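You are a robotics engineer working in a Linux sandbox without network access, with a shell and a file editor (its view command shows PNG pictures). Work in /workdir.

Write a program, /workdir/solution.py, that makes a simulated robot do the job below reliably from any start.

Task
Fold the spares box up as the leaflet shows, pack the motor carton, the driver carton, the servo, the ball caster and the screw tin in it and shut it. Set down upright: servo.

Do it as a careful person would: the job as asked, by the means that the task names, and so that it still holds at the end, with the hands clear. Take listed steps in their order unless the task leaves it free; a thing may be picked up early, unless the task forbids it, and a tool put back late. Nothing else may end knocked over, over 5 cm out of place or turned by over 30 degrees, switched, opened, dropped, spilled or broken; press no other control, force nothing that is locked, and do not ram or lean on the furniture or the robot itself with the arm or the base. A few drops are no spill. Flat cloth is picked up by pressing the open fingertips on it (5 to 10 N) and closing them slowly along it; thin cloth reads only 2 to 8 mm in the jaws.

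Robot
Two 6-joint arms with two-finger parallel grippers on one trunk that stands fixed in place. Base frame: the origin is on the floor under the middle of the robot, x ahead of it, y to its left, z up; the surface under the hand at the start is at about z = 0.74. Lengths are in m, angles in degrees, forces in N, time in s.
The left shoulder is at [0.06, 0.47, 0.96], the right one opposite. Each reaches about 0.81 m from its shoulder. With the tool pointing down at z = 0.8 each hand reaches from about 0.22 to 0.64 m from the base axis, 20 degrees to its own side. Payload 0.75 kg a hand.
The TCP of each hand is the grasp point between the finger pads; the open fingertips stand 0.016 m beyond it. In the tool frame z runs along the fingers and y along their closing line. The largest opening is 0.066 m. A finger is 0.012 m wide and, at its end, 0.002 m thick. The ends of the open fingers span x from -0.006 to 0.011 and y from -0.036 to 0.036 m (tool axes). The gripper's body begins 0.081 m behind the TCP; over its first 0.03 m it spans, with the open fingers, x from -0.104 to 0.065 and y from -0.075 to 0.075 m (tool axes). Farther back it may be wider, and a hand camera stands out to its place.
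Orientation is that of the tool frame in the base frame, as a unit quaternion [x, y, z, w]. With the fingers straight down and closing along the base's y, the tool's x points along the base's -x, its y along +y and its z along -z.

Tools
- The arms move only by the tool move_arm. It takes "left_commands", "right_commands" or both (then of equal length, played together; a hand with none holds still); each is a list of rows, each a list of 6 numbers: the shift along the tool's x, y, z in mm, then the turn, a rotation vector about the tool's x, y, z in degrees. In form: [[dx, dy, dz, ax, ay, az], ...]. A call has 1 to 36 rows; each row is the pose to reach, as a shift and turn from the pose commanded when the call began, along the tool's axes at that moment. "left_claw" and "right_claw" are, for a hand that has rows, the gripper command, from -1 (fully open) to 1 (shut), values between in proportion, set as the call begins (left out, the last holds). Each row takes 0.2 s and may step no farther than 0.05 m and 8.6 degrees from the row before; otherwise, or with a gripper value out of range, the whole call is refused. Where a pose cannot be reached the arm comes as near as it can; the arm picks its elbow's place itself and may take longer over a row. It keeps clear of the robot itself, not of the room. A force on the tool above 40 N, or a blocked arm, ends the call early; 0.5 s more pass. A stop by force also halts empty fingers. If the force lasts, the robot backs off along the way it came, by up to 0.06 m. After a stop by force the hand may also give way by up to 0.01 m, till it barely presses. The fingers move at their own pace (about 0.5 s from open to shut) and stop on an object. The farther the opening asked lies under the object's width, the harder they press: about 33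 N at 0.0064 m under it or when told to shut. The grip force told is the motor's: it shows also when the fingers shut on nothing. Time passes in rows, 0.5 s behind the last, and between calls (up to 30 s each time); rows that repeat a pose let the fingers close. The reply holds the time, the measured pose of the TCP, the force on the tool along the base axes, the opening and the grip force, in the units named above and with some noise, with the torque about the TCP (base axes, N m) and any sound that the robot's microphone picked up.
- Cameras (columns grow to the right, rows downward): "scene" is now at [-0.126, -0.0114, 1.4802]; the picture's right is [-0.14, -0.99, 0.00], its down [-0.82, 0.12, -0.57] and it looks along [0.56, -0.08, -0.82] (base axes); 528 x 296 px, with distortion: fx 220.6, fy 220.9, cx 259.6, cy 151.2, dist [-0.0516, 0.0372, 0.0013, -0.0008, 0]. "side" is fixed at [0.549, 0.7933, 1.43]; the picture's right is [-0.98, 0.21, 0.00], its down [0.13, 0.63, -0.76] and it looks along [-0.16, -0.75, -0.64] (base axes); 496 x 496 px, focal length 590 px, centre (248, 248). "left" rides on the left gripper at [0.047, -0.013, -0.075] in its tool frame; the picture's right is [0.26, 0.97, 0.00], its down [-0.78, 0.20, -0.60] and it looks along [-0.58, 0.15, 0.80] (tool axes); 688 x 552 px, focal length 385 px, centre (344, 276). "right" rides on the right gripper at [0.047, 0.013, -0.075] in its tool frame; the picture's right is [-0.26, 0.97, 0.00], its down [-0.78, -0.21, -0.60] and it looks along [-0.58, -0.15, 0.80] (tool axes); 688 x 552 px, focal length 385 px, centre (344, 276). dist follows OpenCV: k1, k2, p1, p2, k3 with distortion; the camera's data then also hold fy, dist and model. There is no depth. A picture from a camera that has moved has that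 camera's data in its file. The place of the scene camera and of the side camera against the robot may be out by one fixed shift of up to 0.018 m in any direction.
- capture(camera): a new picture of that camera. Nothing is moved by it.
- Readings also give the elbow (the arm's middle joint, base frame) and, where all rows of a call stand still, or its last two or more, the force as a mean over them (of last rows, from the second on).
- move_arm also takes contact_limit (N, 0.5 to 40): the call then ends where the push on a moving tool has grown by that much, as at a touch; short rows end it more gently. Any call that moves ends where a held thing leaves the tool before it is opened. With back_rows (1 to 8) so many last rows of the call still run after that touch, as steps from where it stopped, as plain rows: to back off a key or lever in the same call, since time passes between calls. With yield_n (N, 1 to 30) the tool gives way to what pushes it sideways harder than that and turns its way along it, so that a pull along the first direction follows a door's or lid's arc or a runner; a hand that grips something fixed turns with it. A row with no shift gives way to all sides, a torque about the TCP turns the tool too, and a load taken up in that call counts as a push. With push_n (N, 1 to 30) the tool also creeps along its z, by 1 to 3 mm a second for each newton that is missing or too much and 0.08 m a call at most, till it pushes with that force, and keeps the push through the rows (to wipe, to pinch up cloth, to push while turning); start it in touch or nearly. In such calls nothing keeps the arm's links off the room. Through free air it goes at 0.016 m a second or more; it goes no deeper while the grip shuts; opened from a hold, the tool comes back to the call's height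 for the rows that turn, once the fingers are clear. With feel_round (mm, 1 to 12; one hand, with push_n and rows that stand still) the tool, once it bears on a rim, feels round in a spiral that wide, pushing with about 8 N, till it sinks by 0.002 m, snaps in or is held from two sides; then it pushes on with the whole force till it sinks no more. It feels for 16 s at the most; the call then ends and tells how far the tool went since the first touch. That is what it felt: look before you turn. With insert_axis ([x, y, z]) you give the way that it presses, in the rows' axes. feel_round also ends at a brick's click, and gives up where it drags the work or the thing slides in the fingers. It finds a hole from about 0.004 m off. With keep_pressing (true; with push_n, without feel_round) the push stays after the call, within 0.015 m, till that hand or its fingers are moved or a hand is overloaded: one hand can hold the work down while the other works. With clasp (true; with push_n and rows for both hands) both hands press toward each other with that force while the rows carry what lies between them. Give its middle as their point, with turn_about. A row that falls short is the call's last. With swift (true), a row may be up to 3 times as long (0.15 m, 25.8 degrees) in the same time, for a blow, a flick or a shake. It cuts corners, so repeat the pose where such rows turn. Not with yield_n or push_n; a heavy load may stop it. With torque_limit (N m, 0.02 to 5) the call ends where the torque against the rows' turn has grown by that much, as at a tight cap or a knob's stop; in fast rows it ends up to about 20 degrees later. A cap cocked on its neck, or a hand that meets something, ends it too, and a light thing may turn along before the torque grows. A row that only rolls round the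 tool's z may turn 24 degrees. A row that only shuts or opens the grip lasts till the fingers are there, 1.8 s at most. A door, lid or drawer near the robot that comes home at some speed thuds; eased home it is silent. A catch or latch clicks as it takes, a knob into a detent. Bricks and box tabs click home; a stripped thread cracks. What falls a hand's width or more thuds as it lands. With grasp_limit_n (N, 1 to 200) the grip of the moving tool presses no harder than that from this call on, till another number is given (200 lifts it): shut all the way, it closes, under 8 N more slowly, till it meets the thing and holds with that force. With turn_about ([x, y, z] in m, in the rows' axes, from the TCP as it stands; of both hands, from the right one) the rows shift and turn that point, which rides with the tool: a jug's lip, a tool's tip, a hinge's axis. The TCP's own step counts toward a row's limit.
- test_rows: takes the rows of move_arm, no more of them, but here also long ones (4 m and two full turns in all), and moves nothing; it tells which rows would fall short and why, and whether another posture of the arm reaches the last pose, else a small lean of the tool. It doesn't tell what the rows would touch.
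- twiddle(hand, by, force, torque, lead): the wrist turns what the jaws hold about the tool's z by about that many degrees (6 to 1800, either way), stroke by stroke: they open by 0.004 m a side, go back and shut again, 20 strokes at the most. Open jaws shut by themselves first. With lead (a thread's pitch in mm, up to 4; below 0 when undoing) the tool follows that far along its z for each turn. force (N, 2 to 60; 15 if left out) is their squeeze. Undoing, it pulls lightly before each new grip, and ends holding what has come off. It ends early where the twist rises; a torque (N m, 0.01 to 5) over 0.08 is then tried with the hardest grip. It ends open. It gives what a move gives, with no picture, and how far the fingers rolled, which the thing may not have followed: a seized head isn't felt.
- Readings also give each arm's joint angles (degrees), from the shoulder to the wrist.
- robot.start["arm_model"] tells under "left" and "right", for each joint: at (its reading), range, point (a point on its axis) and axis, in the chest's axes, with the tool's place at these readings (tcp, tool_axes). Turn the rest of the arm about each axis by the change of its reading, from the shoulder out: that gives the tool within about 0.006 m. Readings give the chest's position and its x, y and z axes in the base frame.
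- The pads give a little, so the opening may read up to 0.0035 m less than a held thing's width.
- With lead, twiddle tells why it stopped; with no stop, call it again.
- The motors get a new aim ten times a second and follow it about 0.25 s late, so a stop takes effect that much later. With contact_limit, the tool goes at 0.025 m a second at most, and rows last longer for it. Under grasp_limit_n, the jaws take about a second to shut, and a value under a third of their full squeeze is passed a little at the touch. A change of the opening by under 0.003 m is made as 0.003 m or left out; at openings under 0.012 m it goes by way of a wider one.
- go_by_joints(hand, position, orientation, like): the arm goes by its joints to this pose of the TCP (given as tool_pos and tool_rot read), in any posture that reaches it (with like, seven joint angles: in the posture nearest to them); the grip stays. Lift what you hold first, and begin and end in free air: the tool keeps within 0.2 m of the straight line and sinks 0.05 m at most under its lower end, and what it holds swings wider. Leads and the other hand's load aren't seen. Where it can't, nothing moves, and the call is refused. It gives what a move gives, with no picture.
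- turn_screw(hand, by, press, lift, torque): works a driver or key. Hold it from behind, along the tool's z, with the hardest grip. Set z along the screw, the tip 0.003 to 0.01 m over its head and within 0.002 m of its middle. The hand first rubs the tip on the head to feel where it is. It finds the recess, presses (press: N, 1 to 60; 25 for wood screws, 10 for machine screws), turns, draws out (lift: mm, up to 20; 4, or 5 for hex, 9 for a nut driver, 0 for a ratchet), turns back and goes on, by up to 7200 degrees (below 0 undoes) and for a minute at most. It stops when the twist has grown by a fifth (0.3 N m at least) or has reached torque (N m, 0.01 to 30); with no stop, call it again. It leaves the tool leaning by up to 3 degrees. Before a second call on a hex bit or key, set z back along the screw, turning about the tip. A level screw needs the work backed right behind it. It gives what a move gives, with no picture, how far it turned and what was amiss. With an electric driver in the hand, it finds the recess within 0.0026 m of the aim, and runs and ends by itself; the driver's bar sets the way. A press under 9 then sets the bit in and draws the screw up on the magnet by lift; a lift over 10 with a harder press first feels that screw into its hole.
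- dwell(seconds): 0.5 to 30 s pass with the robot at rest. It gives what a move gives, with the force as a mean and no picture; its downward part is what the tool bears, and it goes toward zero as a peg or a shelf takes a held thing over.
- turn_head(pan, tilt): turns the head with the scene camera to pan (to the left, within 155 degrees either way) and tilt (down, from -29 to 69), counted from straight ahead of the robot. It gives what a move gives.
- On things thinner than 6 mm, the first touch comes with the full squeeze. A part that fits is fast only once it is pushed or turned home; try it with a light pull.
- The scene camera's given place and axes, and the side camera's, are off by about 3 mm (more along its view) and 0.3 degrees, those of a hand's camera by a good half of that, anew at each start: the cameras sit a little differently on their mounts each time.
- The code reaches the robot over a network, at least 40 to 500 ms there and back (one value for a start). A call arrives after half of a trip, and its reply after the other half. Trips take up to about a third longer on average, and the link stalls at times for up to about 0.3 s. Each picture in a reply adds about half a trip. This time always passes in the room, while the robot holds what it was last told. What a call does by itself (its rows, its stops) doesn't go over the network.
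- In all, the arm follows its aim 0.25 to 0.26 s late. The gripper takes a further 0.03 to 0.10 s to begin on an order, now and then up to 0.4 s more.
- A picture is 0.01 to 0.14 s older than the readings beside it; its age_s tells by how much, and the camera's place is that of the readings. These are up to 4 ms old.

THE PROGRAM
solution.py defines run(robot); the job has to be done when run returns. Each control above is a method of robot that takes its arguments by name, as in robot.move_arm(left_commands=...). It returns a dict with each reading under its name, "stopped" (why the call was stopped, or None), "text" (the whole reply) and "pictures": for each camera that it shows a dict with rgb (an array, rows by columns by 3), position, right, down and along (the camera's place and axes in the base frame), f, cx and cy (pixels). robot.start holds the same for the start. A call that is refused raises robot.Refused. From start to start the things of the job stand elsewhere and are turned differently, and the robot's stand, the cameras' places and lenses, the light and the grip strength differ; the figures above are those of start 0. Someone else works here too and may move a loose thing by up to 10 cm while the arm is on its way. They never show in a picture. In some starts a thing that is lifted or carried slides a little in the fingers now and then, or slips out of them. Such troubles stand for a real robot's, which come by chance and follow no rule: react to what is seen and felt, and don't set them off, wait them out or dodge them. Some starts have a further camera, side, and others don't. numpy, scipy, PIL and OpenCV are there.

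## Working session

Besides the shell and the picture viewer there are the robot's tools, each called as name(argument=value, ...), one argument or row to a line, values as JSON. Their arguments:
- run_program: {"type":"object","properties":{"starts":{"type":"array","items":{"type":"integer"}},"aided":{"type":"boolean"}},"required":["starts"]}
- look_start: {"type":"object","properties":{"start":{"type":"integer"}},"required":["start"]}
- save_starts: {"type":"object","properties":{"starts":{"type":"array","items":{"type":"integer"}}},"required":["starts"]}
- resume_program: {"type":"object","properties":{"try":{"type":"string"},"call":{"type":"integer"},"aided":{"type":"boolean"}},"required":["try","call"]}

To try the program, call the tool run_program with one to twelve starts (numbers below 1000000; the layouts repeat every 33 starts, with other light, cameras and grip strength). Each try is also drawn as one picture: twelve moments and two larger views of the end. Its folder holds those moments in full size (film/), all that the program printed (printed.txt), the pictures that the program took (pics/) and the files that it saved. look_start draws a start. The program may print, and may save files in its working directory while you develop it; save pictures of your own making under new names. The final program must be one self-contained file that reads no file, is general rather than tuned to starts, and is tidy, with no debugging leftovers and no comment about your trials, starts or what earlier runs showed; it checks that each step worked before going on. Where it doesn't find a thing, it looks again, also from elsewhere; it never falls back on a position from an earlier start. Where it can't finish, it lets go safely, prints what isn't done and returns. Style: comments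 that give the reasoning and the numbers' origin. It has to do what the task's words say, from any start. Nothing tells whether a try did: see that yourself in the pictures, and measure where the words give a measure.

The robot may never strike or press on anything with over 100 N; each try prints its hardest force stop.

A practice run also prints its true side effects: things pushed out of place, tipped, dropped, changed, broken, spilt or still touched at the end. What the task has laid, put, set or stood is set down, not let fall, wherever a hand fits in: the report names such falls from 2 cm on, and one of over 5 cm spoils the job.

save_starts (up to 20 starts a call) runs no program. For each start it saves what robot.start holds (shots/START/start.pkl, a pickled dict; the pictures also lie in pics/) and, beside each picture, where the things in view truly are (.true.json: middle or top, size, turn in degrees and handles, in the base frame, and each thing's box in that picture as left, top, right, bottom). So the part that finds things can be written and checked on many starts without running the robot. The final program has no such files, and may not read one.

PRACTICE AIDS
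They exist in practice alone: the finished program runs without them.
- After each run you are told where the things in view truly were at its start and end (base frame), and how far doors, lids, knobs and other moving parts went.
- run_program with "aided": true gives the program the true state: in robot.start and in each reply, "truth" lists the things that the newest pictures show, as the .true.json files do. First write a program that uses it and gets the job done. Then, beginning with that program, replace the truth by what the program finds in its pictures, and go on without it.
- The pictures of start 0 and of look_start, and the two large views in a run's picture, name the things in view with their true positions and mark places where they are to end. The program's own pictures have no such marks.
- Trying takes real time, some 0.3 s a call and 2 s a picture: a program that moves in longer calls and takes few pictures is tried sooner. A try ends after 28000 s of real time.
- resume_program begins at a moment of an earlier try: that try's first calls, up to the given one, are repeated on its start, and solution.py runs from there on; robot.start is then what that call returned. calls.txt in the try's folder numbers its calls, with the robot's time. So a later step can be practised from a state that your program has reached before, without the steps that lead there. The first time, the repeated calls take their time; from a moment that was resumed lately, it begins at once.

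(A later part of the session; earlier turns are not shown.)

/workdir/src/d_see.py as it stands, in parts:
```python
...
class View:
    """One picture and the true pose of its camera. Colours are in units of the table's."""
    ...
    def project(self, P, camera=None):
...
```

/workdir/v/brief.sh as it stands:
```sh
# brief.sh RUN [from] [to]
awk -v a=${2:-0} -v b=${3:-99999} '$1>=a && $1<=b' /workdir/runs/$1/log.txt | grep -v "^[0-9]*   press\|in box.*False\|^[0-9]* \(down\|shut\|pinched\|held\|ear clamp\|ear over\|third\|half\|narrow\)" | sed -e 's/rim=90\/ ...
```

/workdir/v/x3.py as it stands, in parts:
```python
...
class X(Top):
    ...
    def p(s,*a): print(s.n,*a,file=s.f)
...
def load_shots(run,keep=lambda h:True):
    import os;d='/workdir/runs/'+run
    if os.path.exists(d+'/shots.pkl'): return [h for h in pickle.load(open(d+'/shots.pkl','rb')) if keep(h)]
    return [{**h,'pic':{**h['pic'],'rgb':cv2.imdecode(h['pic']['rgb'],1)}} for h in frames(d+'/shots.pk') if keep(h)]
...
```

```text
truly, parts that move: spares box left side turns from 90 (shut) to 0 (open) degrees: 0 at the start, -0.2 to 131 on the way, 89.1 at the end; spares box left back ear turns from 90 (shut) to 0 (open) degrees: 0 at the start, 0 to 142.4 on the way, 89.5 at the end; spares box left front ear turns from 90 (shut) to 0 (open) degrees: -0 at the start, -1.5 to 141.2 on the way, 89.6 at the end; spares box back wall turns from 90 (shut) to 0 (open) degrees: -0 at the start, -3.8 to 90.6 on the way, 87.2 at the end; spares box lid flap turns from 90 (shut) to 0 (open) degrees: 0 at the start, -14.8 to 104.3 on the way, 85.2 at the end; spares box left lid wing turns from 90 (shut) to 0 (open) degrees: 0 at the start, -0.5 to 143.1 on the way, 87.5 at the end; spares box lid turns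 from 90 (shut) to 0 (open) degrees: 0 at the start, -6.9 to 92.9 on the way, 92.8 at the end; spares box right lid wing turns from 90 (shut) to 0 (open) degrees: 0 at the start, 0 to 146 on the way, 87.5 at the end
beginning the step anew: stopped in row 6 (right hand): the held thing left the tool; the commanded pose is now the measured one

start 145: the program ran to its end; ended at 1449 s after 791 calls; force stops 0; side effects: none; picture: runs/069_start145/film.png
truly, at the start (base frame, m): spares box middle [0.447, 0.121, 0.741], turned -12.0 degrees; motor carton middle [0.629, -0.102, 0.755], turned -132.0 degrees; spares box inside top [0.447, 0.123, 0.743], turned -12.0 degrees; driver carton middle [0.533, -0.161, 0.749], turned 87.0 degrees; servo middle [0.458, -0.131, 0.755], turned 108.0 degrees; ball caster middle [0.394, -0.17, 0.751], turned 3.0 degrees; screw tin middle [0.29, -0.064, 0.75], turned 106.0 degrees; spares box left side middle [0.335, 0.144, 0.741], turned to 0.0 degrees (shut 90.0, open 0.0); spares box left back ear middle [0.355, 0.241, 0.741], turned to 0.0 degrees (shut 90.0, open 0.0); spares box back wall middle [0.467, 0.218, 0.741], turned to -0.0 degrees (shut 90.0, open 0.0); spares box left front ear middle [0.314, 0.045, 0.741], turned to -0.0 degrees (shut 90.0, open 0.0); spares box front wall middle [0.426, 0.024, 0.741], turned to -0.0 degrees (shut 90.0, open 0.0); spares box wall top middle [0.421, -0.002, 0.741], turned to -0.0 degrees (shut 90.0, open 0.0); spares box right side middle [0.559, 0.098, 0.741], turned to 0.0 degrees (shut 90.0, open 0.0); spares box left lid wing middle [0.385, 0.334, 0.741], turned to 0.0 degrees (shut 90.0, open 0.0); spares box lid middle [0.486, 0.31, 0.741],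 turned to 0.0 degrees (shut 90.0, open 0.0)
truly, at the end (base frame, m): green plug middle [0.331, -0.415, 0.746], turned -90.0 degrees; yellow plug middle [0.331, -0.37, 0.746], turned -90.0 degrees; green lead middle [0.455, -0.417, 0.743]; orange plug middle [0.331, -0.325, 0.746], turned -90.0 degrees; yellow lead middle [0.455, -0.372, 0.743]; orange lead middle [0.455, -0.327, 0.743]; red plug middle [0.331, -0.28, 0.746], turned -90.0 degrees; red lead middle [0.455, -0.282, 0.743]; green plug middle [0.579, -0.415, 0.746], turned -90.0 degrees; yellow plug middle [0.579, -0.37, 0.746], turned -90.0 degrees; orange t-shirt middle [0.533, 0.74, 0.77], its own corners (two of the hem, then the upper outer ends) [[0.455, 0.761, 0.742], [0.522, 0.711, 0.745], [0.521, 0.654, 0.741], [0.478, 0.829, 0.741]], the middle of its top edge [0.632, 0.715, 0.749], 18% lying open; orange plug middle [0.579, -0.325, 0.746], turned -90.0 degrees; red plug middle [0.579, -0.28, 0.746], turned -90.0 degrees
truly, parts that move: spares box left side turns from 90 (shut) to 0 (open) degrees: 0 at the start, -0.1 to 133.2 on the way, 88.7 at the end; spares box left back ear turns from 90 (shut) to 0 (open) degrees: 0 at the start, 0 to 142.3 on the way, 89.5 at the end; spares box back wall turns from 90 (shut) to 0 (open) degrees: -0 at the start, -2.3 to 90.6 on the way, 87.2 at the end; spares box left front ear turns from 90 (shut) to 0 (open) degrees: -0 at the start, -1.1 to 140.5 on the way, 89.6 at the end; spares box front wall turns from 90 (shut) to 0 (open) degrees: -0 at the start, -3.2 to 91.4 on the way, 89.4 at the end; spares box wall top turns from 90 (shut) to 0 (open) degrees: -0 at the start, -0.1 to 97.2 on the way, 85.5 at the end; spares box right side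 turns from 90 (shut) to 0 (open) degrees: 0 at the start, -0.1 to 131.5 on the way, 89.2 at the end; spares box left lid wing turns from 90 (shut) to 0 (open) degrees: 0 at the start, 0 to 143.8 on the way, 87.5 at the end

start 146: the program ran to its end; ended at 1668 s after 788 calls; force stops 0; side effects: none; picture: runs/069_start146/film.png
truly, at the start (base frame, m): spares box middle [0.445, 0.057, 0.741], turned -1.0 degrees; motor carton middle [0.647, -0.132, 0.755], turned 175.0 degrees; spares box inside top [0.445, 0.059, 0.743], turned -1.0 degrees; driver carton middle [0.516, -0.17, 0.749], turned -91.0 degrees; servo middle [0.438, -0.212, 0.755], turned -94.0 degrees; ball caster middle [0.385, -0.16, 0.751], turned -137.0 degrees; screw tin middle [0.294, -0.171, 0.75], turned -173.0 degrees; spares box left side middle [0.331, 0.059, 0.741], turned to 0.0 degrees (shut 90.0, open 0.0); spares box left back ear middle [0.332, 0.158, 0.741], turned to 0.0 degrees (shut 90.0, open 0.0); spares box back wall middle [0.446, 0.157, 0.741], turned to -0.0 degrees (shut 90.0, open 0.0); spares box left front ear middle [0.33, -0.043, 0.741], turned to -0.0 degrees (shut 90.0, open 0.0); orange lead middle [0.455, -0.327, 0.743]; red lead middle [0.455, -0.282, 0.743]; yellow lead middle [0.455, -0.372, 0.743]; spares box front wall middle [0.444, -0.042, 0.741], turned to -0.0 degrees (shut 90.0, open 0.0); orange plug middle [0.331, -0.325, 0.746], turned -90.0 degrees
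truly, at the end (base frame, m): green plug middle [0.331, -0.415, 0.746], turned -90.0 degrees; yellow plug middle [0.331, -0.37, 0.746], turned -90.0 degrees; green lead middle [0.455, -0.417, 0.743]; orange plug middle [0.331, -0.325, 0.746], turned -90.0 degrees; yellow lead middle [0.455, -0.372, 0.743]; orange lead middle [0.455, -0.327, 0.743]; red plug middle [0.331, -0.28, 0.746], turned -90.0 degrees; red lead middle [0.455, -0.282, 0.743]; green plug middle [0.579, -0.415, 0.746], turned -90.0 degrees; yellow plug middle [0.579, -0.37, 0.746], turned -90.0 degrees; orange t-shirt middle [0.533, 0.74, 0.77], its own corners (two of the hem, then the upper outer ends) [[0.456, 0.76, 0.742], [0.522, 0.711, 0.745], [0.521, 0.654, 0.741], [0.478, 0.829, 0.741]], the middle of its top edge [0.632, 0.715, 0.749], 18% lying open; orange plug middle [0.579, -0.325, 0.746], turned -90.0 degrees; red plug middle [0.579, -0.28, 0.746], turned -90.0 degrees
truly, parts that move: spares box left side turns from 90 (shut) to 0 (open) degrees: 0 at the start, -0.1 to 131.8 on the way, 88.7 at the end; spares box left back ear turns from 90 (shut) to 0 (open) degrees: 0 at the start, 0 to 142.3 on the way, 89.4 at the end; spares box back wall turns from 90 (shut) to 0 (open) degrees: -0 at the start, -2.6 to 90.6 on the way, 87.2 at the end; spares box left front ear turns from 90 (shut) to 0 (open) degrees: -0 at the start, -0.7 to 141.5 on the way, 89.6 at the end; spares box front wall turns from 90 (shut) to 0 (open) degrees: -0 at the start, -2.1 to 91.2 on the way, 89.4 at the end; spares box lid flap turns from 90 (shut) to 0 (open) degrees: 0 at the start, -14.3 to 109.9 on the way, 85.1 at the end; spares box left lid wing turns from 90 (shut) to 0 (open) degrees: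 0 at the start, -0.1 to 143.1 on the way, 87.5 at the end; spares box lid turns from 90 (shut) to 0 (open) degrees: 0 at the start, -2.2 to 93 on the way, 93 at the end
beginning the step anew: the driver carton has been moved
beginning the step anew: stopped in row 5 (right hand): the held thing left the tool; the commanded pose is now the measured one

start 147: the program ran to its end; ended at 1621 s after 792 calls; force stops 0; side effects: none; picture: runs/069_start147/film.png
truly, at the start (base frame, m): spares box middle [0.398, 0.004, 0.741], turned 11.0 degrees; motor carton middle [0.591, -0.226, 0.755], turned -20.0 degrees; spares box inside top [0.398, 0.006, 0.743], turned 11.0 degrees; driver carton middle [0.447, -0.222, 0.749], turned -128.0 degrees; servo middle [0.388, -0.228, 0.755], turned -94.0 degrees; ball caster middle [0.555, -0.151, 0.751], turned -4.0 degrees; screw tin middle [0.309, -0.207, 0.75], turned -152.0 degrees; spares box left side middle [0.286, -0.017, 0.741], turned to 0.0 degrees (shut 90.0, open 0.0); spares box left back ear middle [0.268, 0.08, 0.741], turned to 0.0 degrees (shut 90.0, open 0.0); spares box back wall middle [0.38, 0.102, 0.741], turned to -0.0 degrees (shut 90.0, open 0.0); spares box left front ear middle [0.305, -0.117, 0.741], turned to -0.0 degrees (shut 90.0, open 0.0); spares box front wall middle [0.417, -0.093, 0.741], turned to -0.0 degrees (shut 90.0, open 0.0); spares box left lid wing middle [0.26, 0.178, 0.741], turned to 0.0 degrees (shut 90.0, open 0.0); spares box wall top middle [0.422, -0.119, 0.741], turned to -0.0 degrees (shut 90.0, open 0.0); spares box lid middle [0.363, 0.194, 0.741], turned to 0.0 degrees (shut 90.0, open 0.0); red lead middle [0.405, -0.332, 0.743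]
truly, at the end (base frame, m): green plug middle [0.281, -0.465, 0.746], turned -90.0 degrees; green lead middle [0.405, -0.467, 0.743]; yellow plug middle [0.281, -0.42, 0.746], turned -90.0 degrees; yellow lead middle [0.405, -0.422, 0.743]; orange plug middle [0.281, -0.375, 0.746], turned -90.0 degrees; orange lead middle [0.405, -0.377, 0.743]; red plug middle [0.281, -0.33, 0.746], turned -90.0 degrees; red lead middle [0.405, -0.332, 0.743]; green plug middle [0.529, -0.465, 0.746], turned -90.0 degrees; orange t-shirt middle [0.483, 0.69, 0.77], its own corners (two of the hem, then the upper outer ends) [[0.406, 0.71, 0.742], [0.472, 0.661, 0.745], [0.471, 0.604, 0.741], [0.428, 0.779, 0.741]], the middle of its top edge [0.582, 0.665, 0.749], 18% lying open; yellow plug middle [0.529, -0.42, 0.746], turned -90.0 degrees; orange plug middle [0.529, -0.375, 0.746], turned -90.0 degrees; red plug middle [0.529, -0.33, 0.746], turned -90.0 degrees; wiring chart middle [0.689, -0.675, 0.873], turned -90.0 degrees
truly, parts that move: spares box left side turns from 90 (shut) to 0 (open) degrees: 0 at the start, -0.1 to 131.5 on the way, 88.7 at the end; spares box left back ear turns from 90 (shut) to 0 (open) degrees: 0 at the start, 0 to 142.3 on the way, 89.5 at the end; spares box back wall turns from 90 (shut) to 0 (open) degrees: -0 at the start, -2.6 to 90.6 on the way, 87.2 at the end; spares box left front ear turns from 90 (shut) to 0 (open) degrees: -0 at the start, -0.9 to 141.1 on the way, 89.6 at the end; spares box front wall turns from 90 (shut) to 0 (open) degrees: -0 at the start, -0.7 to 91.2 on the way, 89.4 at the end; spares box left lid wing turns from 90 (shut) to 0 (open) degrees: 0 at the start, 0 to 145 on the way, 87.5 at the end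; spares box wall top turns from 90 (shut) to 0 (open) degrees: -0 at the start, -0.2 to 96.3 on the way, 85.8 at the end; spares box lid turns from 90 (shut) to 0 (open) degrees: 0 at the start, -3.8 to 93.3 on the way, 93.3 at the end
beginning the step anew: stopped in row 6 (right hand): the held thing left the tool; the commanded pose is now the measured one
beginning the step anew: the box has been moved

start 148: the program ran to its end; ended at 1411 s after 794 calls; force stops 1, the hardest at 40 N; side effects: none; picture: runs/069_start148/film.png
truly, at the start (base frame, m): spares box middle [0.384, 0.081, 0.741], turned -4.0 degrees; motor carton middle [0.387, -0.274, 0.755], turned 4.0 degrees; spares box inside top [0.384, 0.082, 0.743], turned -4.0 degrees; driver carton middle [0.444, -0.165, 0.749], turned 89.0 degrees; servo middle [0.556, -0.189, 0.755], turned -146.0 degrees; ball caster middle [0.372, -0.206, 0.751], turned -133.0 degrees; screw tin middle [0.332, -0.137, 0.75], turned -14.0 degrees; red lead middle [0.405, -0.332, 0.743]; orange lead middle [0.405, -0.377, 0.743]; yellow lead middle [0.405, -0.422, 0.743]; red plug middle [0.281, -0.33, 0.746], turned -90.0 degrees; orange plug middle [0.281, -0.375, 0.746], turned -90.0 degrees; spares box left side middle [0.27, 0.089, 0.741], turned to 0.0 degrees (shut 90.0, open 0.0); spares box left front ear middle [0.263, -0.013, 0.741], turned to -0.0 degrees (shut 90.0, open 0.0); yellow plug middle [0.281, -0.42, 0.746], turned -90.0 degrees; red plug middle [0.529, -0.33, 0.746], turned -90.0 degrees
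truly, at the end (base frame, m): green plug middle [0.281, -0.465, 0.746], turned -90.0 degrees; green lead middle [0.405, -0.467, 0.743]; yellow plug middle [0.281, -0.42, 0.746], turned -90.0 degrees; yellow lead middle [0.405, -0.422, 0.743]; orange plug middle [0.281, -0.375, 0.746], turned -90.0 degrees; orange lead middle [0.405, -0.377, 0.743]; red plug middle [0.281, -0.33, 0.746], turned -90.0 degrees; red lead middle [0.405, -0.332, 0.743]; green plug middle [0.529, -0.465, 0.746], turned -90.0 degrees; orange t-shirt middle [0.483, 0.69, 0.77], its own corners (two of the hem, then the upper outer ends) [[0.406, 0.71, 0.742], [0.472, 0.661, 0.745], [0.471, 0.604, 0.741], [0.428, 0.779, 0.741]], the middle of its top edge [0.582, 0.665, 0.749], 18% lying open; yellow plug middle [0.529, -0.42, 0.746], turned -90.0 degrees; orange plug middle [0.529, -0.375, 0.746], turned -90.0 degrees; red plug middle [0.529, -0.33, 0.746], turned -90.0 degrees; wiring chart middle [0.689, -0.675, 0.873], turned -90.0 degrees
truly, parts that move: spares box left side turns from 90 (shut) to 0 (open) degrees: 0 at the start, -0.1 to 130.6 on the way, 88.6 at the end; spares box left front ear turns from 90 (shut) to 0 (open) degrees: -0 at the start, -1.4 to 141.4 on the way, 89.6 at the end; spares box lid flap turns from 90 (shut) to 0 (open) degrees: 0 at the start, -15.2 to 105.3 on the way, 85.1 at the end; spares box back wall turns from 90 (shut) to 0 (open) degrees: -0 at the start, -2.9 to 90.6 on the way, 87.2 at the end; spares box lid turns from 90 (shut) to 0 (open) degrees: 0 at the start, -3 to 92.9 on the way, 92.9 at the end; spares box left back ear turns from 90 (shut) to 0 (open) degrees: 0 at the start, 0 to 141.8 on the way, 89.5 at the end; spares box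 left lid wing turns from 90 (shut) to 0 (open) degrees: 0 at the start, 0 to 144.7 on the way, 87.5 at the end; spares box right lid wing turns from 90 (shut) to 0 (open) degrees: 0 at the start, 0 to 145.6 on the way, 87.5 at the end
beginning the step anew: stopped in row 2 (right hand): the force on the tool passed its limit at 40 N (the readings are from after the stop); the commanded pose is now the measured one
beginning the step anew: the driver carton has been moved

start 149: the program ran to its end; ended at 1439 s after 797 calls; force stops 0; side effects: none; picture: runs/069_start149/film.png
truly, at the start (base frame, m): spares box middle [0.392, 0.031, 0.741], turned -25.0 degrees; motor carton middle [0.637, -0.259, 0.755], turned -148.0 degrees; spares box inside top [0.393, 0.033, 0.743], turned -25.0 degrees; driver carton middle [0.546, -0.162, 0.749], turned -147.0 degrees; servo middle [0.298, -0.144, 0.755], turned 78.0 degrees; ball caster middle [0.29, -0.229, 0.751], turned 145.0 degrees; screw tin middle [0.372, -0.251, 0.75], turned -174.0 degrees; spares box left side middle [0.288, 0.079, 0.741], turned to 0.0 degrees (shut 90.0, open 0.0); spares box front wall middle [0.351, -0.059, 0.741], turned to -0.0 degrees (shut 90.0, open 0.0); spares box back wall middle [0.433, 0.122, 0.741], turned to -0.0 degrees (shut 90.0, open 0.0); spares box left front ear middle [0.246, -0.014, 0.741], turned to -0.0 degrees (shut 90.0, open 0.0); spares box wall top middle [0.34, -0.082, 0.741], turned to -0.0 degrees (shut 90.0, open 0.0); spares box left back ear middle [0.329, 0.169, 0.741], turned to 0.0 degrees (shut 90.0, open 0.0); spares box inner wall middle [0.329, -0.106, 0.741], turned to 0.0 degrees (shut 90.0, open 0.0); spares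 box right side middle [0.496, -0.016, 0.741], turned to 0.0 degrees (shut 90.0, open 0.0); red lead middle [0.455, -0.332, 0.743]
truly, at the end (base frame, m): spares box middle [0.362, -0.007, 0.741], turned -1.0 degrees; green plug middle [0.331, -0.465, 0.746], turned -90.0 degrees; yellow plug middle [0.331, -0.42, 0.746], turned -90.0 degrees; orange plug middle [0.331, -0.375, 0.746], turned -90.0 degrees; green lead middle [0.455, -0.467, 0.743]; yellow lead middle [0.455, -0.422, 0.743]; red plug middle [0.331, -0.33, 0.746], turned -90.0 degrees; orange lead middle [0.455, -0.377, 0.743]; red lead middle [0.455, -0.332, 0.743]; orange t-shirt middle [0.533, 0.69, 0.77], its own corners (two of the hem, then the upper outer ends) [[0.456, 0.71, 0.742], [0.522, 0.661, 0.745], [0.521, 0.604, 0.741], [0.478, 0.779, 0.741]], the middle of its top edge [0.632, 0.665, 0.749], 18% lying open; green plug middle [0.579, -0.465, 0.746], turned -90.0 degrees; yellow plug middle [0.579, -0.42, 0.746], turned -90.0 degrees; orange plug middle [0.579, -0.375, 0.746], turned -90.0 degrees; red plug middle [0.579, -0.33, 0.746], turned -90.0 degrees
truly, parts that move: spares box left side turns from 90 (shut) to 0 (open) degrees: 0 at the start, -0.2 to 133 on the way, 88.6 at the end; spares box front wall turns from 90 (shut) to 0 (open) degrees: -0 at the start, -0.8 to 91.2 on the way, 89.4 at the end; spares box back wall turns from 90 (shut) to 0 (open) degrees: -0 at the start, -2.7 to 90.6 on the way, 87.2 at the end; spares box left front ear turns from 90 (shut) to 0 (open) degrees: -0 at the start, -1.6 to 140.6 on the way, 89.6 at the end; spares box wall top turns from 90 (shut) to 0 (open) degrees: -0 at the start, -0.1 to 96.5 on the way, 84.8 at the end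; spares box left back ear turns from 90 (shut) to 0 (open) degrees: 0 at the start, 0 to 142.5 on the way, 89.5 at the end; spares box inner wall turns from 90 (shut) to 0 (open) degrees: 0 at the start, -0.1 to 110.3 on the way, 95.7 at the end; spares box right side turns from 90 (shut) to 0 (open) degrees: 0 at the start, -0.1 to 131.3 on the way, 89.1 at the end
beginning the step anew: stopped in row 5 (right hand): the held thing left the tool; the commanded pose is now the measured one

start 150: the program ran to its end; ended at 1622 s after 858 calls; force stops 0; side effects: none; picture: runs/069_start150/film.png
truly, at the start (base frame, m): spares box middle [0.361, 0.179, 0.741], turned -15.0 degrees; motor carton middle [0.62, -0.043, 0.755], turned 139.0 degrees; spares box inside top [0.361, 0.181, 0.743], turned -15.0 degrees; driver carton middle [0.498, -0.17, 0.749], turned -142.0 degrees; servo middle [0.476, -0.041, 0.755], turned -92.0 degrees; ball caster middle [0.348, -0.122, 0.751], turned 136.0 degrees; screw tin middle [0.268, -0.06, 0.75], turned 48.0 degrees; red plug middle [0.281, -0.23, 0.746], turned -90.0 degrees; red lead middle [0.405, -0.232, 0.743]; spares box inner wall middle [0.321, 0.034, 0.741], turned to 0.0 degrees (shut 90.0, open 0.0); orange plug middle [0.281, -0.275, 0.746], turned -90.0 degrees; spares box front wall middle [0.335, 0.083, 0.741], turned to -0.0 degrees (shut 90.0, open 0.0); spares box left side middle [0.251, 0.209, 0.741], turned to 0.0 degrees (shut 90.0, open 0.0); orange lead middle [0.405, -0.277, 0.743]; spares box wall top middle [0.328, 0.058, 0.741], turned to -0.0 degrees (shut 90.0, open 0.0); spares box left front ear middle [0.224, 0.111, 0.741], turned to -0.0 degrees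 (shut 90.0, open 0.0)
truly, at the end (base frame, m): green plug middle [0.281, -0.365, 0.746], turned -90.0 degrees; green lead middle [0.405, -0.367, 0.743]; yellow plug middle [0.281, -0.32, 0.746], turned -90.0 degrees; yellow lead middle [0.405, -0.322, 0.743]; orange plug middle [0.281, -0.275, 0.746], turned -90.0 degrees; orange lead middle [0.405, -0.277, 0.743]; green plug middle [0.529, -0.365, 0.746], turned -90.0 degrees; yellow plug middle [0.529, -0.32, 0.746], turned -90.0 degrees; red plug middle [0.281, -0.23, 0.746], turned -90.0 degrees; red lead middle [0.405, -0.232, 0.743]; orange plug middle [0.529, -0.275, 0.746], turned -90.0 degrees; wiring chart middle [0.689, -0.575, 0.873], turned -90.0 degrees; orange t-shirt middle [0.483, 0.79, 0.77], its own corners (two of the hem, then the upper outer ends) [[0.406, 0.81, 0.742], [0.472, 0.761, 0.745], [0.471, 0.704, 0.741], [0.428, 0.879, 0.741]], the middle of its top edge [0.582, 0.765, 0.749], 18% lying open; red plug middle [0.529, -0.23, 0.746], turned -90.0 degrees
truly, parts that move: spares box inner wall turns from 90 (shut) to 0 (open) degrees: 0 at the start, 0 to 110.2 on the way, 96.1 at the end; spares box front wall turns from 90 (shut) to 0 (open) degrees: -0 at the start, -2.3 to 91 on the way, 89.4 at the end; spares box left side turns from 90 (shut) to 0 (open) degrees: 0 at the start, -0.1 to 130.9 on the way, 89.2 at the end; spares box wall top turns from 90 (shut) to 0 (open) degrees: -0 at the start, -0.1 to 94.6 on the way, 84.4 at the end; spares box left front ear turns from 90 (shut) to 0 (open) degrees: -0 at the start, -1.6 to 141.7 on the way, 89.6 at the end; spares box left lid wing turns from 90 (shut) to 0 (open) degrees: 0 at the start, -0.4 to 147 on the way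, 87.5 at the end; spares box lid flap turns from 90 (shut) to 0 (open) degrees: 0 at the start, -15.8 to 104.4 on the way, 85 at the end; spares box lid turns from 90 (shut) to 0 (open) degrees: 0 at the start, -0.5 to 93.1 on the way, 93.1 at the end

start 197: the program ran to its end; ended at 1404 s after 815 calls; force stops 0; side effects: none; picture: runs/069_start197/film.png
truly, at the start (base frame, m): spares box middle [0.447, 0.084, 0.741], turned -22.0 degrees; motor carton middle [0.628, -0.181, 0.755], turned 50.0 degrees; spares box inside top [0.448, 0.086, 0.743], turned -22.0 degrees; driver carton middle [0.606, -0.079, 0.749], turned -125.0 degrees; servo middle [0.356, -0.12, 0.755], turned 23.0 degrees; ball caster middle [0.466, -0.192, 0.751], turned 38.0 degrees; screw tin middle [0.373, -0.19, 0.75], turned -13.0 degrees; red plug middle [0.381, -0.28, 0.746], turned -90.0 degrees; orange plug middle [0.381, -0.325, 0.746], turned -90.0 degrees; spares box left front ear middle [0.303, 0.032, 0.741], turned to -0.0 degrees (shut 90.0, open 0.0); red lead middle [0.505, -0.282, 0.743]; yellow plug middle [0.381, -0.37, 0.746], turned -90.0 degrees; spares box inner wall middle [0.392, -0.056, 0.741], turned to 0.0 degrees (shut 90.0, open 0.0); spares box left side middle [0.341, 0.126, 0.741], turned to 0.0 degrees (shut 90.0, open 0.0); orange lead middle [0.505, -0.327, 0.743]; spares box wall top middle [0.401, -0.032, 0.741], turned to -0.0 degrees (shut 90.0, open 0.0)
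truly, at the end (base frame, m): green plug middle [0.381, -0.415, 0.746], turned -90.0 degrees; yellow plug middle [0.381, -0.37, 0.746], turned -90.0 degrees; orange plug middle [0.381, -0.325, 0.746], turned -90.0 degrees; green lead middle [0.505, -0.417, 0.743]; yellow lead middle [0.505, -0.372, 0.743]; red plug middle [0.381, -0.28, 0.746], turned -90.0 degrees; orange lead middle [0.505, -0.327, 0.743]; red lead middle [0.505, -0.282, 0.743]; green plug middle [0.629, -0.415, 0.746], turned -90.0 degrees; yellow plug middle [0.629, -0.37, 0.746], turned -90.0 degrees; orange t-shirt middle [0.583, 0.74, 0.77], its own corners (two of the hem, then the upper outer ends) [[0.505, 0.761, 0.742], [0.572, 0.711, 0.745], [0.571, 0.654, 0.741], [0.528, 0.829, 0.741]], the middle of its top edge [0.682, 0.715, 0.749], 18% lying open; orange plug middle [0.629, -0.325, 0.746], turned -90.0 degrees
truly, parts that move: spares box left front ear turns from 90 (shut) to 0 (open) degrees: -0 at the start, -2 to 140.9 on the way, 89.6 at the end; spares box inner wall turns from 90 (shut) to 0 (open) degrees: 0 at the start, 0 to 109.1 on the way, 97.4 at the end; spares box left side turns from 90 (shut) to 0 (open) degrees: 0 at the start, 0 to 131.7 on the way, 88.7 at the end; spares box wall top turns from 90 (shut) to 0 (open) degrees: -0 at the start, -0.1 to 96.6 on the way, 83.1 at the end; spares box left lid wing turns from 90 (shut) to 0 (open) degrees: 0 at the start, 0 to 146.1 on the way, 87.5 at the end; spares box lid flap turns from 90 (shut) to 0 (open) degrees: 0 at the start, -15.6 to 103.6 on the way, 85.1 at the end; spares box left back ear turns from 90 (shut) to 0 (open) degrees: 0 at the start, 0 to 142.2 on the way, 89.6 at the end; spares box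 back wall turns from 90 (shut) to 0 (open) degrees: -0 at the start, -1.4 to 90.6 on the way, 87.2 at the end

start 154: the program ran to its end; ended at 1477 s after 810 calls; force stops 0; side effects: none; picture: runs/069_start154/film.png
truly, at the start (base frame, m): spares box middle [0.424, 0.088, 0.741], turned 15.0 degrees; motor carton middle [0.494, -0.147, 0.755], turned -127.0 degrees; spares box inside top [0.423, 0.09, 0.743], turned 15.0 degrees; driver carton middle [0.65, -0.164, 0.749], turned 96.0 degrees; servo middle [0.575, -0.14, 0.755], turned 173.0 degrees; ball caster middle [0.387, -0.184, 0.751], turned 55.0 degrees; screw tin middle [0.312, -0.142, 0.75], turned 90.0 degrees; red plug middle [0.331, -0.28, 0.746], turned -90.0 degrees; spares box left side middle [0.313, 0.059, 0.741], turned to 0.0 degrees (shut 90.0, open 0.0); spares box left back ear middle [0.288, 0.154, 0.741], turned to 0.0 degrees (shut 90.0, open 0.0); orange plug middle [0.331, -0.325, 0.746], turned -90.0 degrees; red lead middle [0.455, -0.282, 0.743]; yellow plug middle [0.331, -0.37, 0.746], turned -90.0 degrees; orange lead middle [0.455, -0.327, 0.743]; spares box back wall middle [0.398, 0.184, 0.741], turned to -0.0 degrees (shut 90.0, open 0.0); spares box left front ear middle [0.339, -0.039, 0.741], turned to -0.0 degrees (shut 90.0, open 0.0)
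truly, at the end (base frame, m): green plug middle [0.331, -0.415, 0.746], turned -90.0 degrees; yellow plug middle [0.331, -0.37, 0.746], turned -90.0 degrees; green lead middle [0.455, -0.417, 0.743]; orange plug middle [0.331, -0.325, 0.746], turned -90.0 degrees; yellow lead middle [0.455, -0.372, 0.743]; orange lead middle [0.455, -0.327, 0.743]; red plug middle [0.331, -0.28, 0.746], turned -90.0 degrees; red lead middle [0.455, -0.282, 0.743]; green plug middle [0.579, -0.415, 0.746], turned -90.0 degrees; yellow plug middle [0.579, -0.37, 0.746], turned -90.0 degrees; orange t-shirt middle [0.533, 0.74, 0.77], its own corners (two of the hem, then the upper outer ends) [[0.455, 0.761, 0.742], [0.522, 0.711, 0.745], [0.521, 0.654, 0.741], [0.478, 0.829, 0.741]], the middle of its top edge [0.632, 0.715, 0.749], 18% lying open; orange plug middle [0.579, -0.325, 0.746], turned -90.0 degrees; red plug middle [0.579, -0.28, 0.746], turned -90.0 degrees
truly, parts that move: spares box left side turns from 90 (shut) to 0 (open) degrees: 0 at the start, -0.2 to 130.4 on the way, 88.6 at the end; spares box left back ear turns from 90 (shut) to 0 (open) degrees: 0 at the start, 0 to 142.4 on the way, 89.5 at the end; spares box back wall turns from 90 (shut) to 0 (open) degrees: -0 at the start, -1.4 to 90.6 on the way, 87.3 at the end; spares box left front ear turns from 90 (shut) to 0 (open) degrees: -0 at the start, -1.2 to 140.4 on the way, 89.6 at the end; spares box lid flap turns from 90 (shut) to 0 (open) degrees: 0 at the start, -14.7 to 105.6 on the way, 84.3 at the end; spares box lid turns from 90 (shut) to 0 (open) degrees: 0 at the start, -4.9 to 93.7 on the way, 93.7 at the end; spares box right lid wing turns from 90 (shut) to 0 (open) degrees: 0 at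 the start, 0 to 146.1 on the way, 87.5 at the end; spares box left lid wing turns from 90 (shut) to 0 (open) degrees: 0 at the start, -0.1 to 144.9 on the way, 87.5 at the end
```

```bash
cd /workdir; cat > v/sum.sh <<'E'
# sum.sh NNN : end state of each start
for d in /workdir/runs/$1_*; do echo "$(basename $d) $(grep -h '^[0-9]* things' $d/log.txt | tail -1 | cut -d' ' -f3- | tr -d ' ') $(grep -h '^[0-9]* {' $d/log.txt | grep -o "'\(rim\|inner\|lid\|flap\|back\)': [0-9]*" | tr -d "' " | tr '\n' ' ') $(grep -c UPSET $d/log.txt)U $(grep END $d/log.txt | cut -d' ' -f3-)"; done
E
sh v/sum.sh 069; for s in 141 143 144 146 147 149; do echo == $s; grep -B4 -A2 "UPSET.*held thing" runs/069_start$s/log.txt | grep -v "#" | cut -c1-170; done; grep -B8 -A3 "UPSET.*force" runs/069_start148/log.txt | cut -c1-150
```

```text
069_start141 screw[-47,37,13]ball[5,40,14]motor[51,9,18]drive[-47,-23,12]servo[7,-20,18] flap:85 lid:93 back:87 rim:84 inner:97  1U t1241 cpu85
069_start142 screw[-45,37,13]ball[7,41,14]motor[55,8,18]drive[-46,-18,12]servo[7,-21,18] flap:85 lid:93 back:87 rim:90 inner:90  1U t1246 cpu110
069_start143 screw[-47,38,13]ball[6,40,14]motor[53,10,18]drive[-47,-19,12]servo[6,-20,18] back:87 inner:95 flap:84 lid:94 rim:85  1U t1408 cpu82
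069_start144 screw[-46,38,13]ball[5,42,14]motor[53,8,18]drive[-45,-18,12]servo[7,-23,13]t90 back:87 flap:85 lid:93 rim:84 inner:96  1U t1264 cpu90
069_start145 screw[-47,38,13]ball[5,43,14]motor[52,9,18]drive[-49,-18,12]servo[4,-20,18] back:87 rim:86 lid:93 flap:85 inner:95  0U t1198 cpu74
069_start146 screw[-47,38,13]ball[6,43,14]motor[51,10,18]drive[-46,-20,12]servo[8,-19,18] back:87 flap:85 lid:93 rim:90 inner:91  2U t1274 cpu76
069_start147 screw[-45,37,13]ball[7,39,14]motor[53,-27,18]drive[-43,-18,12]servo[8,-21,18] back:87 rim:86 lid:93 inner:95 flap:85  2U t1314 cpu76
069_start148 screw[-46,38,13]ball[7,40,14]motor[53,6,18]drive[-45,-22,12]servo[6,-21,18] flap:85 back:87 lid:93 rim:84 inner:97  2U t1147 cpu75
069_start149 screw[-44,40,13]ball[6,44,14]motor[52,6,18]drive[-48,-20,12]servo[6,-23,18] back:87 rim:85 inner:96 lid:93 flap:85  1U t1216 cpu77
069_start150 screw[-49,36,13]ball[4,42,14]motor[52,5,18]drive[-47,-21,12]servo[6,-24,18] inner:96 rim:84 flap:85 lid:93 back:87  0U t1288 cpu91
069_start154 screw[-46,35,13]ball[6,39,14]motor[52,6,18]drive[-47,-25,12]servo[5,-25,18] back:87 flap:84 lid:94 rim:85 inner:96  0U t1244 cpu78
069_start197 screw[-46,35,13]ball[7,39,14]motor[53,6,18]drive[-45,-20,12]servo[6,-21,18] inner:97 rim:83 flap:85 back:87 lid:93  0U t1146 cpu75
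== 141
716 inspect ball caster 0.68 (0.357 0.004 0) 
720 before ball caster 0.54 3.0 (0.357 0.004 0) 
722 got (0.357 0.004 0) tip[-67, -148, 9] F[-3, -5, 0] w23.8 
723 UPSET stopped in row 7 (right hand): the held thing left the tool; the commanded pose is now the measured one (0.357 0.004 0) 
727 things screw[-47,36,13] ball [-66,-129,11] motor[218,-120,15] drive[311,-185,9] servo[-73,-222,15]
728 look err(-3.0 -1.8 -0.1) rim=82/78 inner=97/100 (0.359 -0.003 0)
== 143
752 inspect motor carton 0.82 (0.361 0.005 1) 
756 before motor carton 0.79 1.0 (0.361 0.005 1) 
758 got (0.361 0.005 1) tip[-75, -223, 7] F[0, 1, 0] w29.6 
759 UPSET stopped in row 5 (right hand): the held thing left the tool; the commanded pose is now the measured one (0.361 0.005 1) 
763 things screw[-46,37,13] ball [7,38,14] motor[-75,-227,15] drive[230,-93,9] servo[7,-141,15]
764 look err(0.9 -2.6 -0.2) rim=82/79 inner=97/100 back=31/36 lid=6/0 (0.360 -0.002 0)
== 144
756 inspect servo 0.80 (0.359 0.000 0) 
760 before servo 0.85 1.0 (0.359 0.000 0) 
762 got (0.359 0.000 0) tip[232, -133, 9] F[6, 3, 0] w19.2 
763 UPSET stopped in row 6 (right hand): the held thing left the tool; the commanded pose is now the measured one (0.359 0.000 0) 
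767 things screw[-46,37,13] ball [5,40,14] motor[52,6,18] drive[-45,-18,12] servo[182,-110,10] t90
768 look err(0.1 -1.0 -0.6) rim=82/78 inner=97/100 back=32/36 lid=3/-0 (0.360 -0.001 -0)
== 146
646 inspect driver carton 0.86 (0.368 -0.002 1) 
650 before driver carton 0.83 2.2 (0.368 -0.002 1) 
653 got (0.368 -0.002 1) tip[193, -187, 8] F[15, 8, 0] w41.1 
654 UPSET stopped in row 5 (right hand): the held thing left the tool; the commanded pose is now the measured one (0.368 -0.002 1) 
658 things screw[-46,37,13] ball [7,42,14] motor[51,8,18] drive[181,-180,9] servo[66,-211,15]
659 look err(-0.0 -1.1 -0.2) back=32/35 (0.365 -0.002 1)
== 147
618 inspect motor carton 0.81 (0.362 -0.001 0) 
622 before motor carton 0.80 1.0 (0.362 -0.001 0) 
626 got (0.362 -0.001 0) tip[228, -221, 4] F[17, 8, 0] w29.5 
627 UPSET stopped in row 6 (right hand): the held thing left the tool; the commanded pose is now the measured one (0.362 -0.001 0) 
631 things screw[-46,37,13] ball [6,38,14] motor[225,-220,15] drive[85,-221,9] servo[26,-227,15]
632 look err(-1.3 -3.8 0.0)  (0.359 -0.003 0)
== 149
681 inspect servo 0.85 (0.364 -0.003 0) 
685 before servo 0.84 0.0 (0.364 -0.003 0) 
688 got (0.364 -0.003 0) tip[-63, -137, 8] F[1, 2, 0] w19.1 
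689 UPSET stopped in row 5 (right hand): the held thing left the tool; the commanded pose is now the measured one (0.364 -0.003 0) 
692 things screw[-44,39,13] ball [6,42,14] motor[51,6,18] drive[-48,-20,12] servo[-63,-133,15]
693 look err(-1.3 -2.8 -0.4) rim=82/79 inner=97/100 lid=2/-1 (0.361 -0.002 0)
274 over (0.378 0.168 5) tip[97, -2, 5] F[0, 1, 17] w2.7 fBE=1 fS=129 front=0
275 held (0.378 0.168 5) tip[96, -2, 5] F[0, 0, 15] w2.4 fS=131
282 look err(-0.5 -0.2 0.1) fS=78/78 fBE=4/4 (0.378 0.170 4)
282 MARK 1 raise the far side wall t398
298 look err(-0.7 0.7 0.1)  (0.352 0.180 4)
303 # stopped in row 2 (right hand): the force on the tool passed its limit at 40 N (the readings are from after the stop); the commanded pose is now 
303 stop L (0.351 0.180 4) tip[-42, 233, 259] F[0, 1, 0] w65.9 fBE=4 fS=77
303 stop R (0.351 0.180 4) tip[-57, -164, 4] F[-2, 0, -1] w0.3 
303 UPSET stopped in row 2 (right hand): the force on the tool passed its limit at 40 N (the readings are from after the stop); the commanded pose is 
308 things screw[-33,-314,10] ball [3,-385,11] motor[14,-453,15] drive[77,-348,9] servo[188,-377,15]
309 look err(-0.8 -0.3 0.4) fFE=0/0 fBE=4/4 (0.350 0.178 3)
313 look err(-1.0 0.5 0.4) fFE=0/0 fBE=5/4 (0.350 0.178 3)
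```

```bash
cd /workdir; sh v/brief.sh 069_start144 762 880 | grep -v "in box.*True\|bare" | cut -c1-150; cat v/show.py; python - <<'E'
import sys;sys.path.insert(0,'v')
from x3 import *
for run,a,b,nm_ in (('069_start144',760,800,'servo'),('063_start139',0,9999,'ball caster')):
  last=None
  for s in load_shots(run,lambda h:a<=h['n']<=b):
    t=s['things'].get(nm_)
    if t and t.get('tilt') and (run[1:3]=='69' or s['n']<(last or 9999)+60):
        last=last or s['n']
        print(run,s['n'],s['cam'],t['centre'],t['size'],t['yaw'],t['tilt'],t.get('foot_top_z'),t['box'])
E
```

```text
762 got (0.359 0.000 0) tip[232, -133, 9] F[6, 3, 0] w19.2 
763 # stopped in row 6 (right hand): the held thing left the tool; the commanded pose is now the measured one
763 UPSET stopped in row 6 (right hand): the held thing left the tool; the commanded pose is now the measured one (0.359 0.000 0) 
767 things screw[-46,37,13] ball [5,40,14] motor[52,6,18] drive[-45,-18,12] servo[182,-110,10] t90
768 look err(0.1 -1.0 -0.6) rim=82/78 inner=97/100 back=32/36 lid=3/-0 (0.360 -0.001 -0)
772 look err(1.1 -1.7 -0.5) rim=82/78 inner=97/100 back=32/36 lid=3/-0 (0.361 -0.001 -0)
783 inspect servo 0.36 (0.359 0.000 0) 
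783 find servo 0.46 (0.359 0.000 0) 
786 inspect servo 0.45 (0.359 0.000 0) 
790 inspect servo 0.44 (0.359 0.000 0) 
794 before servo 0.45 2.2 (0.359 0.000 0) 
797 got (0.359 0.000 0) tip[185, -109, 6] F[5, 3, 0] w30.1 
798 over (0.359 0.000 0) tip[4, -18, 64] F[9, 11, -6] w30.1 
800 put (0.359 0.000 0) tip[6, -18, 8] F[-3, -6, -3] w30.1 
810 find servo 0.23 (0.359 0.000 0) 
813 inspect servo 0.16 (0.359 0.000 0) 
813 find servo 0.21 (0.359 0.000 0) 
817 inspect servo 0.17 (0.359 0.000 0) 
817 find servo 0.20 (0.359 0.000 0) 
820 inspect servo 0.32 (0.359 0.000 0) 
823 find servo 0.31 (0.359 0.000 0) 
826 inspect servo 0.24 (0.359 0.000 0) 
826 find servo 0.31 (0.359 0.000 0) 
829 inspect servo 0.35 (0.359 0.000 0) 
829 find servo 0.24 (0.359 0.000 0) 
832 inspect servo 0.15 (0.359 0.000 0) 
835 find servo 0.30 (0.359 0.000 0) 
838 inspect servo 0.25 (0.359 0.000 0) 
838 find servo 0.26 (0.359 0.000 0) 
841 inspect servo 0.23 (0.359 0.000 0) 
841 find servo 0.21 (0.359 0.000 0) 
844 inspect servo 0.34 (0.359 0.000 0) 
847 find servo 0.10 (0.359 0.000 0) 
850 find servo 0.27 (0.359 0.000 0) 
853 inspect servo 0.34 (0.359 0.000 0) 
853 find servo 0.21 (0.359 0.000 0) 
856 inspect servo 0.28 (0.359 0.000 0) 
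856 find servo 0.20 (0.359 0.000 0) 
861 look err(1.0 -1.5 -0.3) rim=82/78 inner=97/100 back=32/36 lid=3/-0 (0.361 -0.001 0)
861 MARK 9 pack the five things t1175
874 up (0.358 -0.001 0) tip[1, 61, 128] F[1, 0, 0] w0.0 lid=11 rim=79
880 stop (0.358 0.001 0) tip[1, -81, 24] F[2, 0, -2] w60.5 lid=12
"""show.py RUN:call[:x,y,size] ... -> pics/t.png"""
from x3 import *
tiles=[]
for a in sys.argv[1:]:
    run,n,*c=a.split(':');S=load_shots(run,lambda h:h['n']<=int(n) and h['n']>int(n)-4)[-1];im=S['pic']['rgb']
    if c: x,y,w=map(int,c[0].split(','));im=im[max(y-w,0):y+w,max(x-w,0):x+w]
    im=cv2.resize(im,(int(400*im.shape[1]/im.shape[0]),400)).copy();cv2.putText(im,'%s:%d'%(run[-3:],S['n']),(4,16),0,.6,(255,255,0),2);tiles.append(im)
W=1500;rows=[[]]
for t in tiles:
    if sum(x.shape[1] for x in rows[-1])+t.shape[1]>W: rows.append([])
    rows[-1].append(t)
rows=[np.hstack(r) for r in rows];w=max(r.shape[1] for r in rows)
cv2.imwrite('/workdir/pics/t.png',np.vstack([np.pad(r,((0,0),(0,w-r.shape[1]),(0,0))) for r in rows])[...,::-1])Traceback (most recent call last):
  File "<stdin>", line 9, in <module>
KeyError: 'box'
```

```bash
cd /workdir; python - <<'E'
import sys;sys.path.insert(0,'v')
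from x3 import *
tiles=[]
def crop(s,c,r=0.05):
    v=View(s['pic'],s['camera']);p=v.project(np.array([c,np.add(c,[r,0,0]),np.add(c,[0,r,0])]));w=int(max(np.linalg.norm(p[1]-p[0]),np.linalg.norm(p[2]-p[0])))
    x,y=p[0].astype(int);im=np.pad(s['pic']['rgb'],((300,300),(300,300),(0,0)))
    if not(0<x<688 and 0<y<552): return
    t=cv2.resize(im[y+300-w:y+300+w,x+300-w:x+300+w],(300,300),interpolation=cv2.INTER_CUBIC);cv2.putText(t,'%d %s'%(s['n'],s['cam']),(4,16),0,.6,(255,255,0),2);tiles.append(t)
for run,a,b,nm_ in (('069_start144',755,806,'servo'),('063_start139',0,9999,'ball caster')):
  last=None;k=len(tiles)
  for s in load_shots(run,lambda h:a<=h['n']<=b):
    t=s['things'].get(nm_)
    if t and 'camera' in s and s['cam']=='right' and (run[1:3]=='69' or t.get('tilt')) and len(tiles)<k+8:
        print(run,s['n'],s['cam'],t['centre'],t['size'],t['yaw'],t['tilt'],t.get('foot_top_z'));crop(s,t['centre'])
while len(tiles)%5: tiles.append(tiles[0]*0)
cv2.imwrite('pics/t.png',np.vstack([np.hstack(tiles[i:i+5]) for i in range(0,len(tiles),5)])[...,::-1])
E
```

```text
069_start144 756 right [0.589, -0.137, 0.755] [0.054, 0.02, 0.031] -144.0 0 [0.74, 0.771]
069_start144 760 right [0.589, -0.137, 0.755] [0.054, 0.02, 0.031] -144.0 0 [0.74, 0.771]
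069_start144 778 right [0.541, -0.11, 0.75] [0.054, 0.02, 0.031] -172.0 90 [0.74, 0.76]
069_start144 783 right [0.541, -0.11, 0.75] [0.054, 0.02, 0.031] -172.0 90 [0.74, 0.76]
069_start144 786 right [0.541, -0.11, 0.75] [0.054, 0.02, 0.031] -172.0 90 [0.74, 0.76]
069_start144 790 right [0.541, -0.11, 0.75] [0.054, 0.02, 0.031] -172.0 90 [0.74, 0.76]
069_start144 794 right [0.541, -0.11, 0.75] [0.054, 0.02, 0.031] -172.0 90 [0.74, 0.76]
063_start139 687 right [0.323, -0.087, 0.753] [0.046, 0.026, 0.022] 0.0 92 [0.739, 0.766]
063_start139 692 right [0.323, -0.087, 0.753] [0.046, 0.026, 0.022] 0.0 92 [0.739, 0.766]
063_start139 695 right [0.323, -0.087, 0.753] [0.046, 0.026, 0.022] 0.0 92 [0.739, 0.766]
063_start139 698 right [0.323, -0.087, 0.753] [0.046, 0.026, 0.022] 0.0 92 [0.739, 0.766]
063_start139 701 right [0.323, -0.087, 0.753] [0.046, 0.026, 0.022] 0.0 92 [0.739, 0.766]
063_start139 704 right [0.323, -0.087, 0.753] [0.046, 0.026, 0.022] 0.0 92 [0.739, 0.766]
063_start139 707 right [0.323, -0.087, 0.753] [0.046, 0.026, 0.022] 0.0 92 [0.739, 0.766]
063_start139 710 right [0.323, -0.087, 0.753] [0.046, 0.026, 0.022] 0.0 92 [0.739, 0.766]
063_start139 713 right [0.323, -0.087, 0.753] [0.046, 0.026, 0.022] 0.0 92 [0.739, 0.766]
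063_start139 716 right [0.323, -0.087, 0.753] [0.046, 0.026, 0.022] 0.0 92 [0.739, 0.766]
063_start139 719 right [0.323, -0.087, 0.753] [0.046, 0.026, 0.022] 0.0 92 [0.739, 0.766]
063_start139 722 right [0.323, -0.087, 0.753] [0.046, 0.026, 0.022] 0.0 92 [0.739, 0.766]
```

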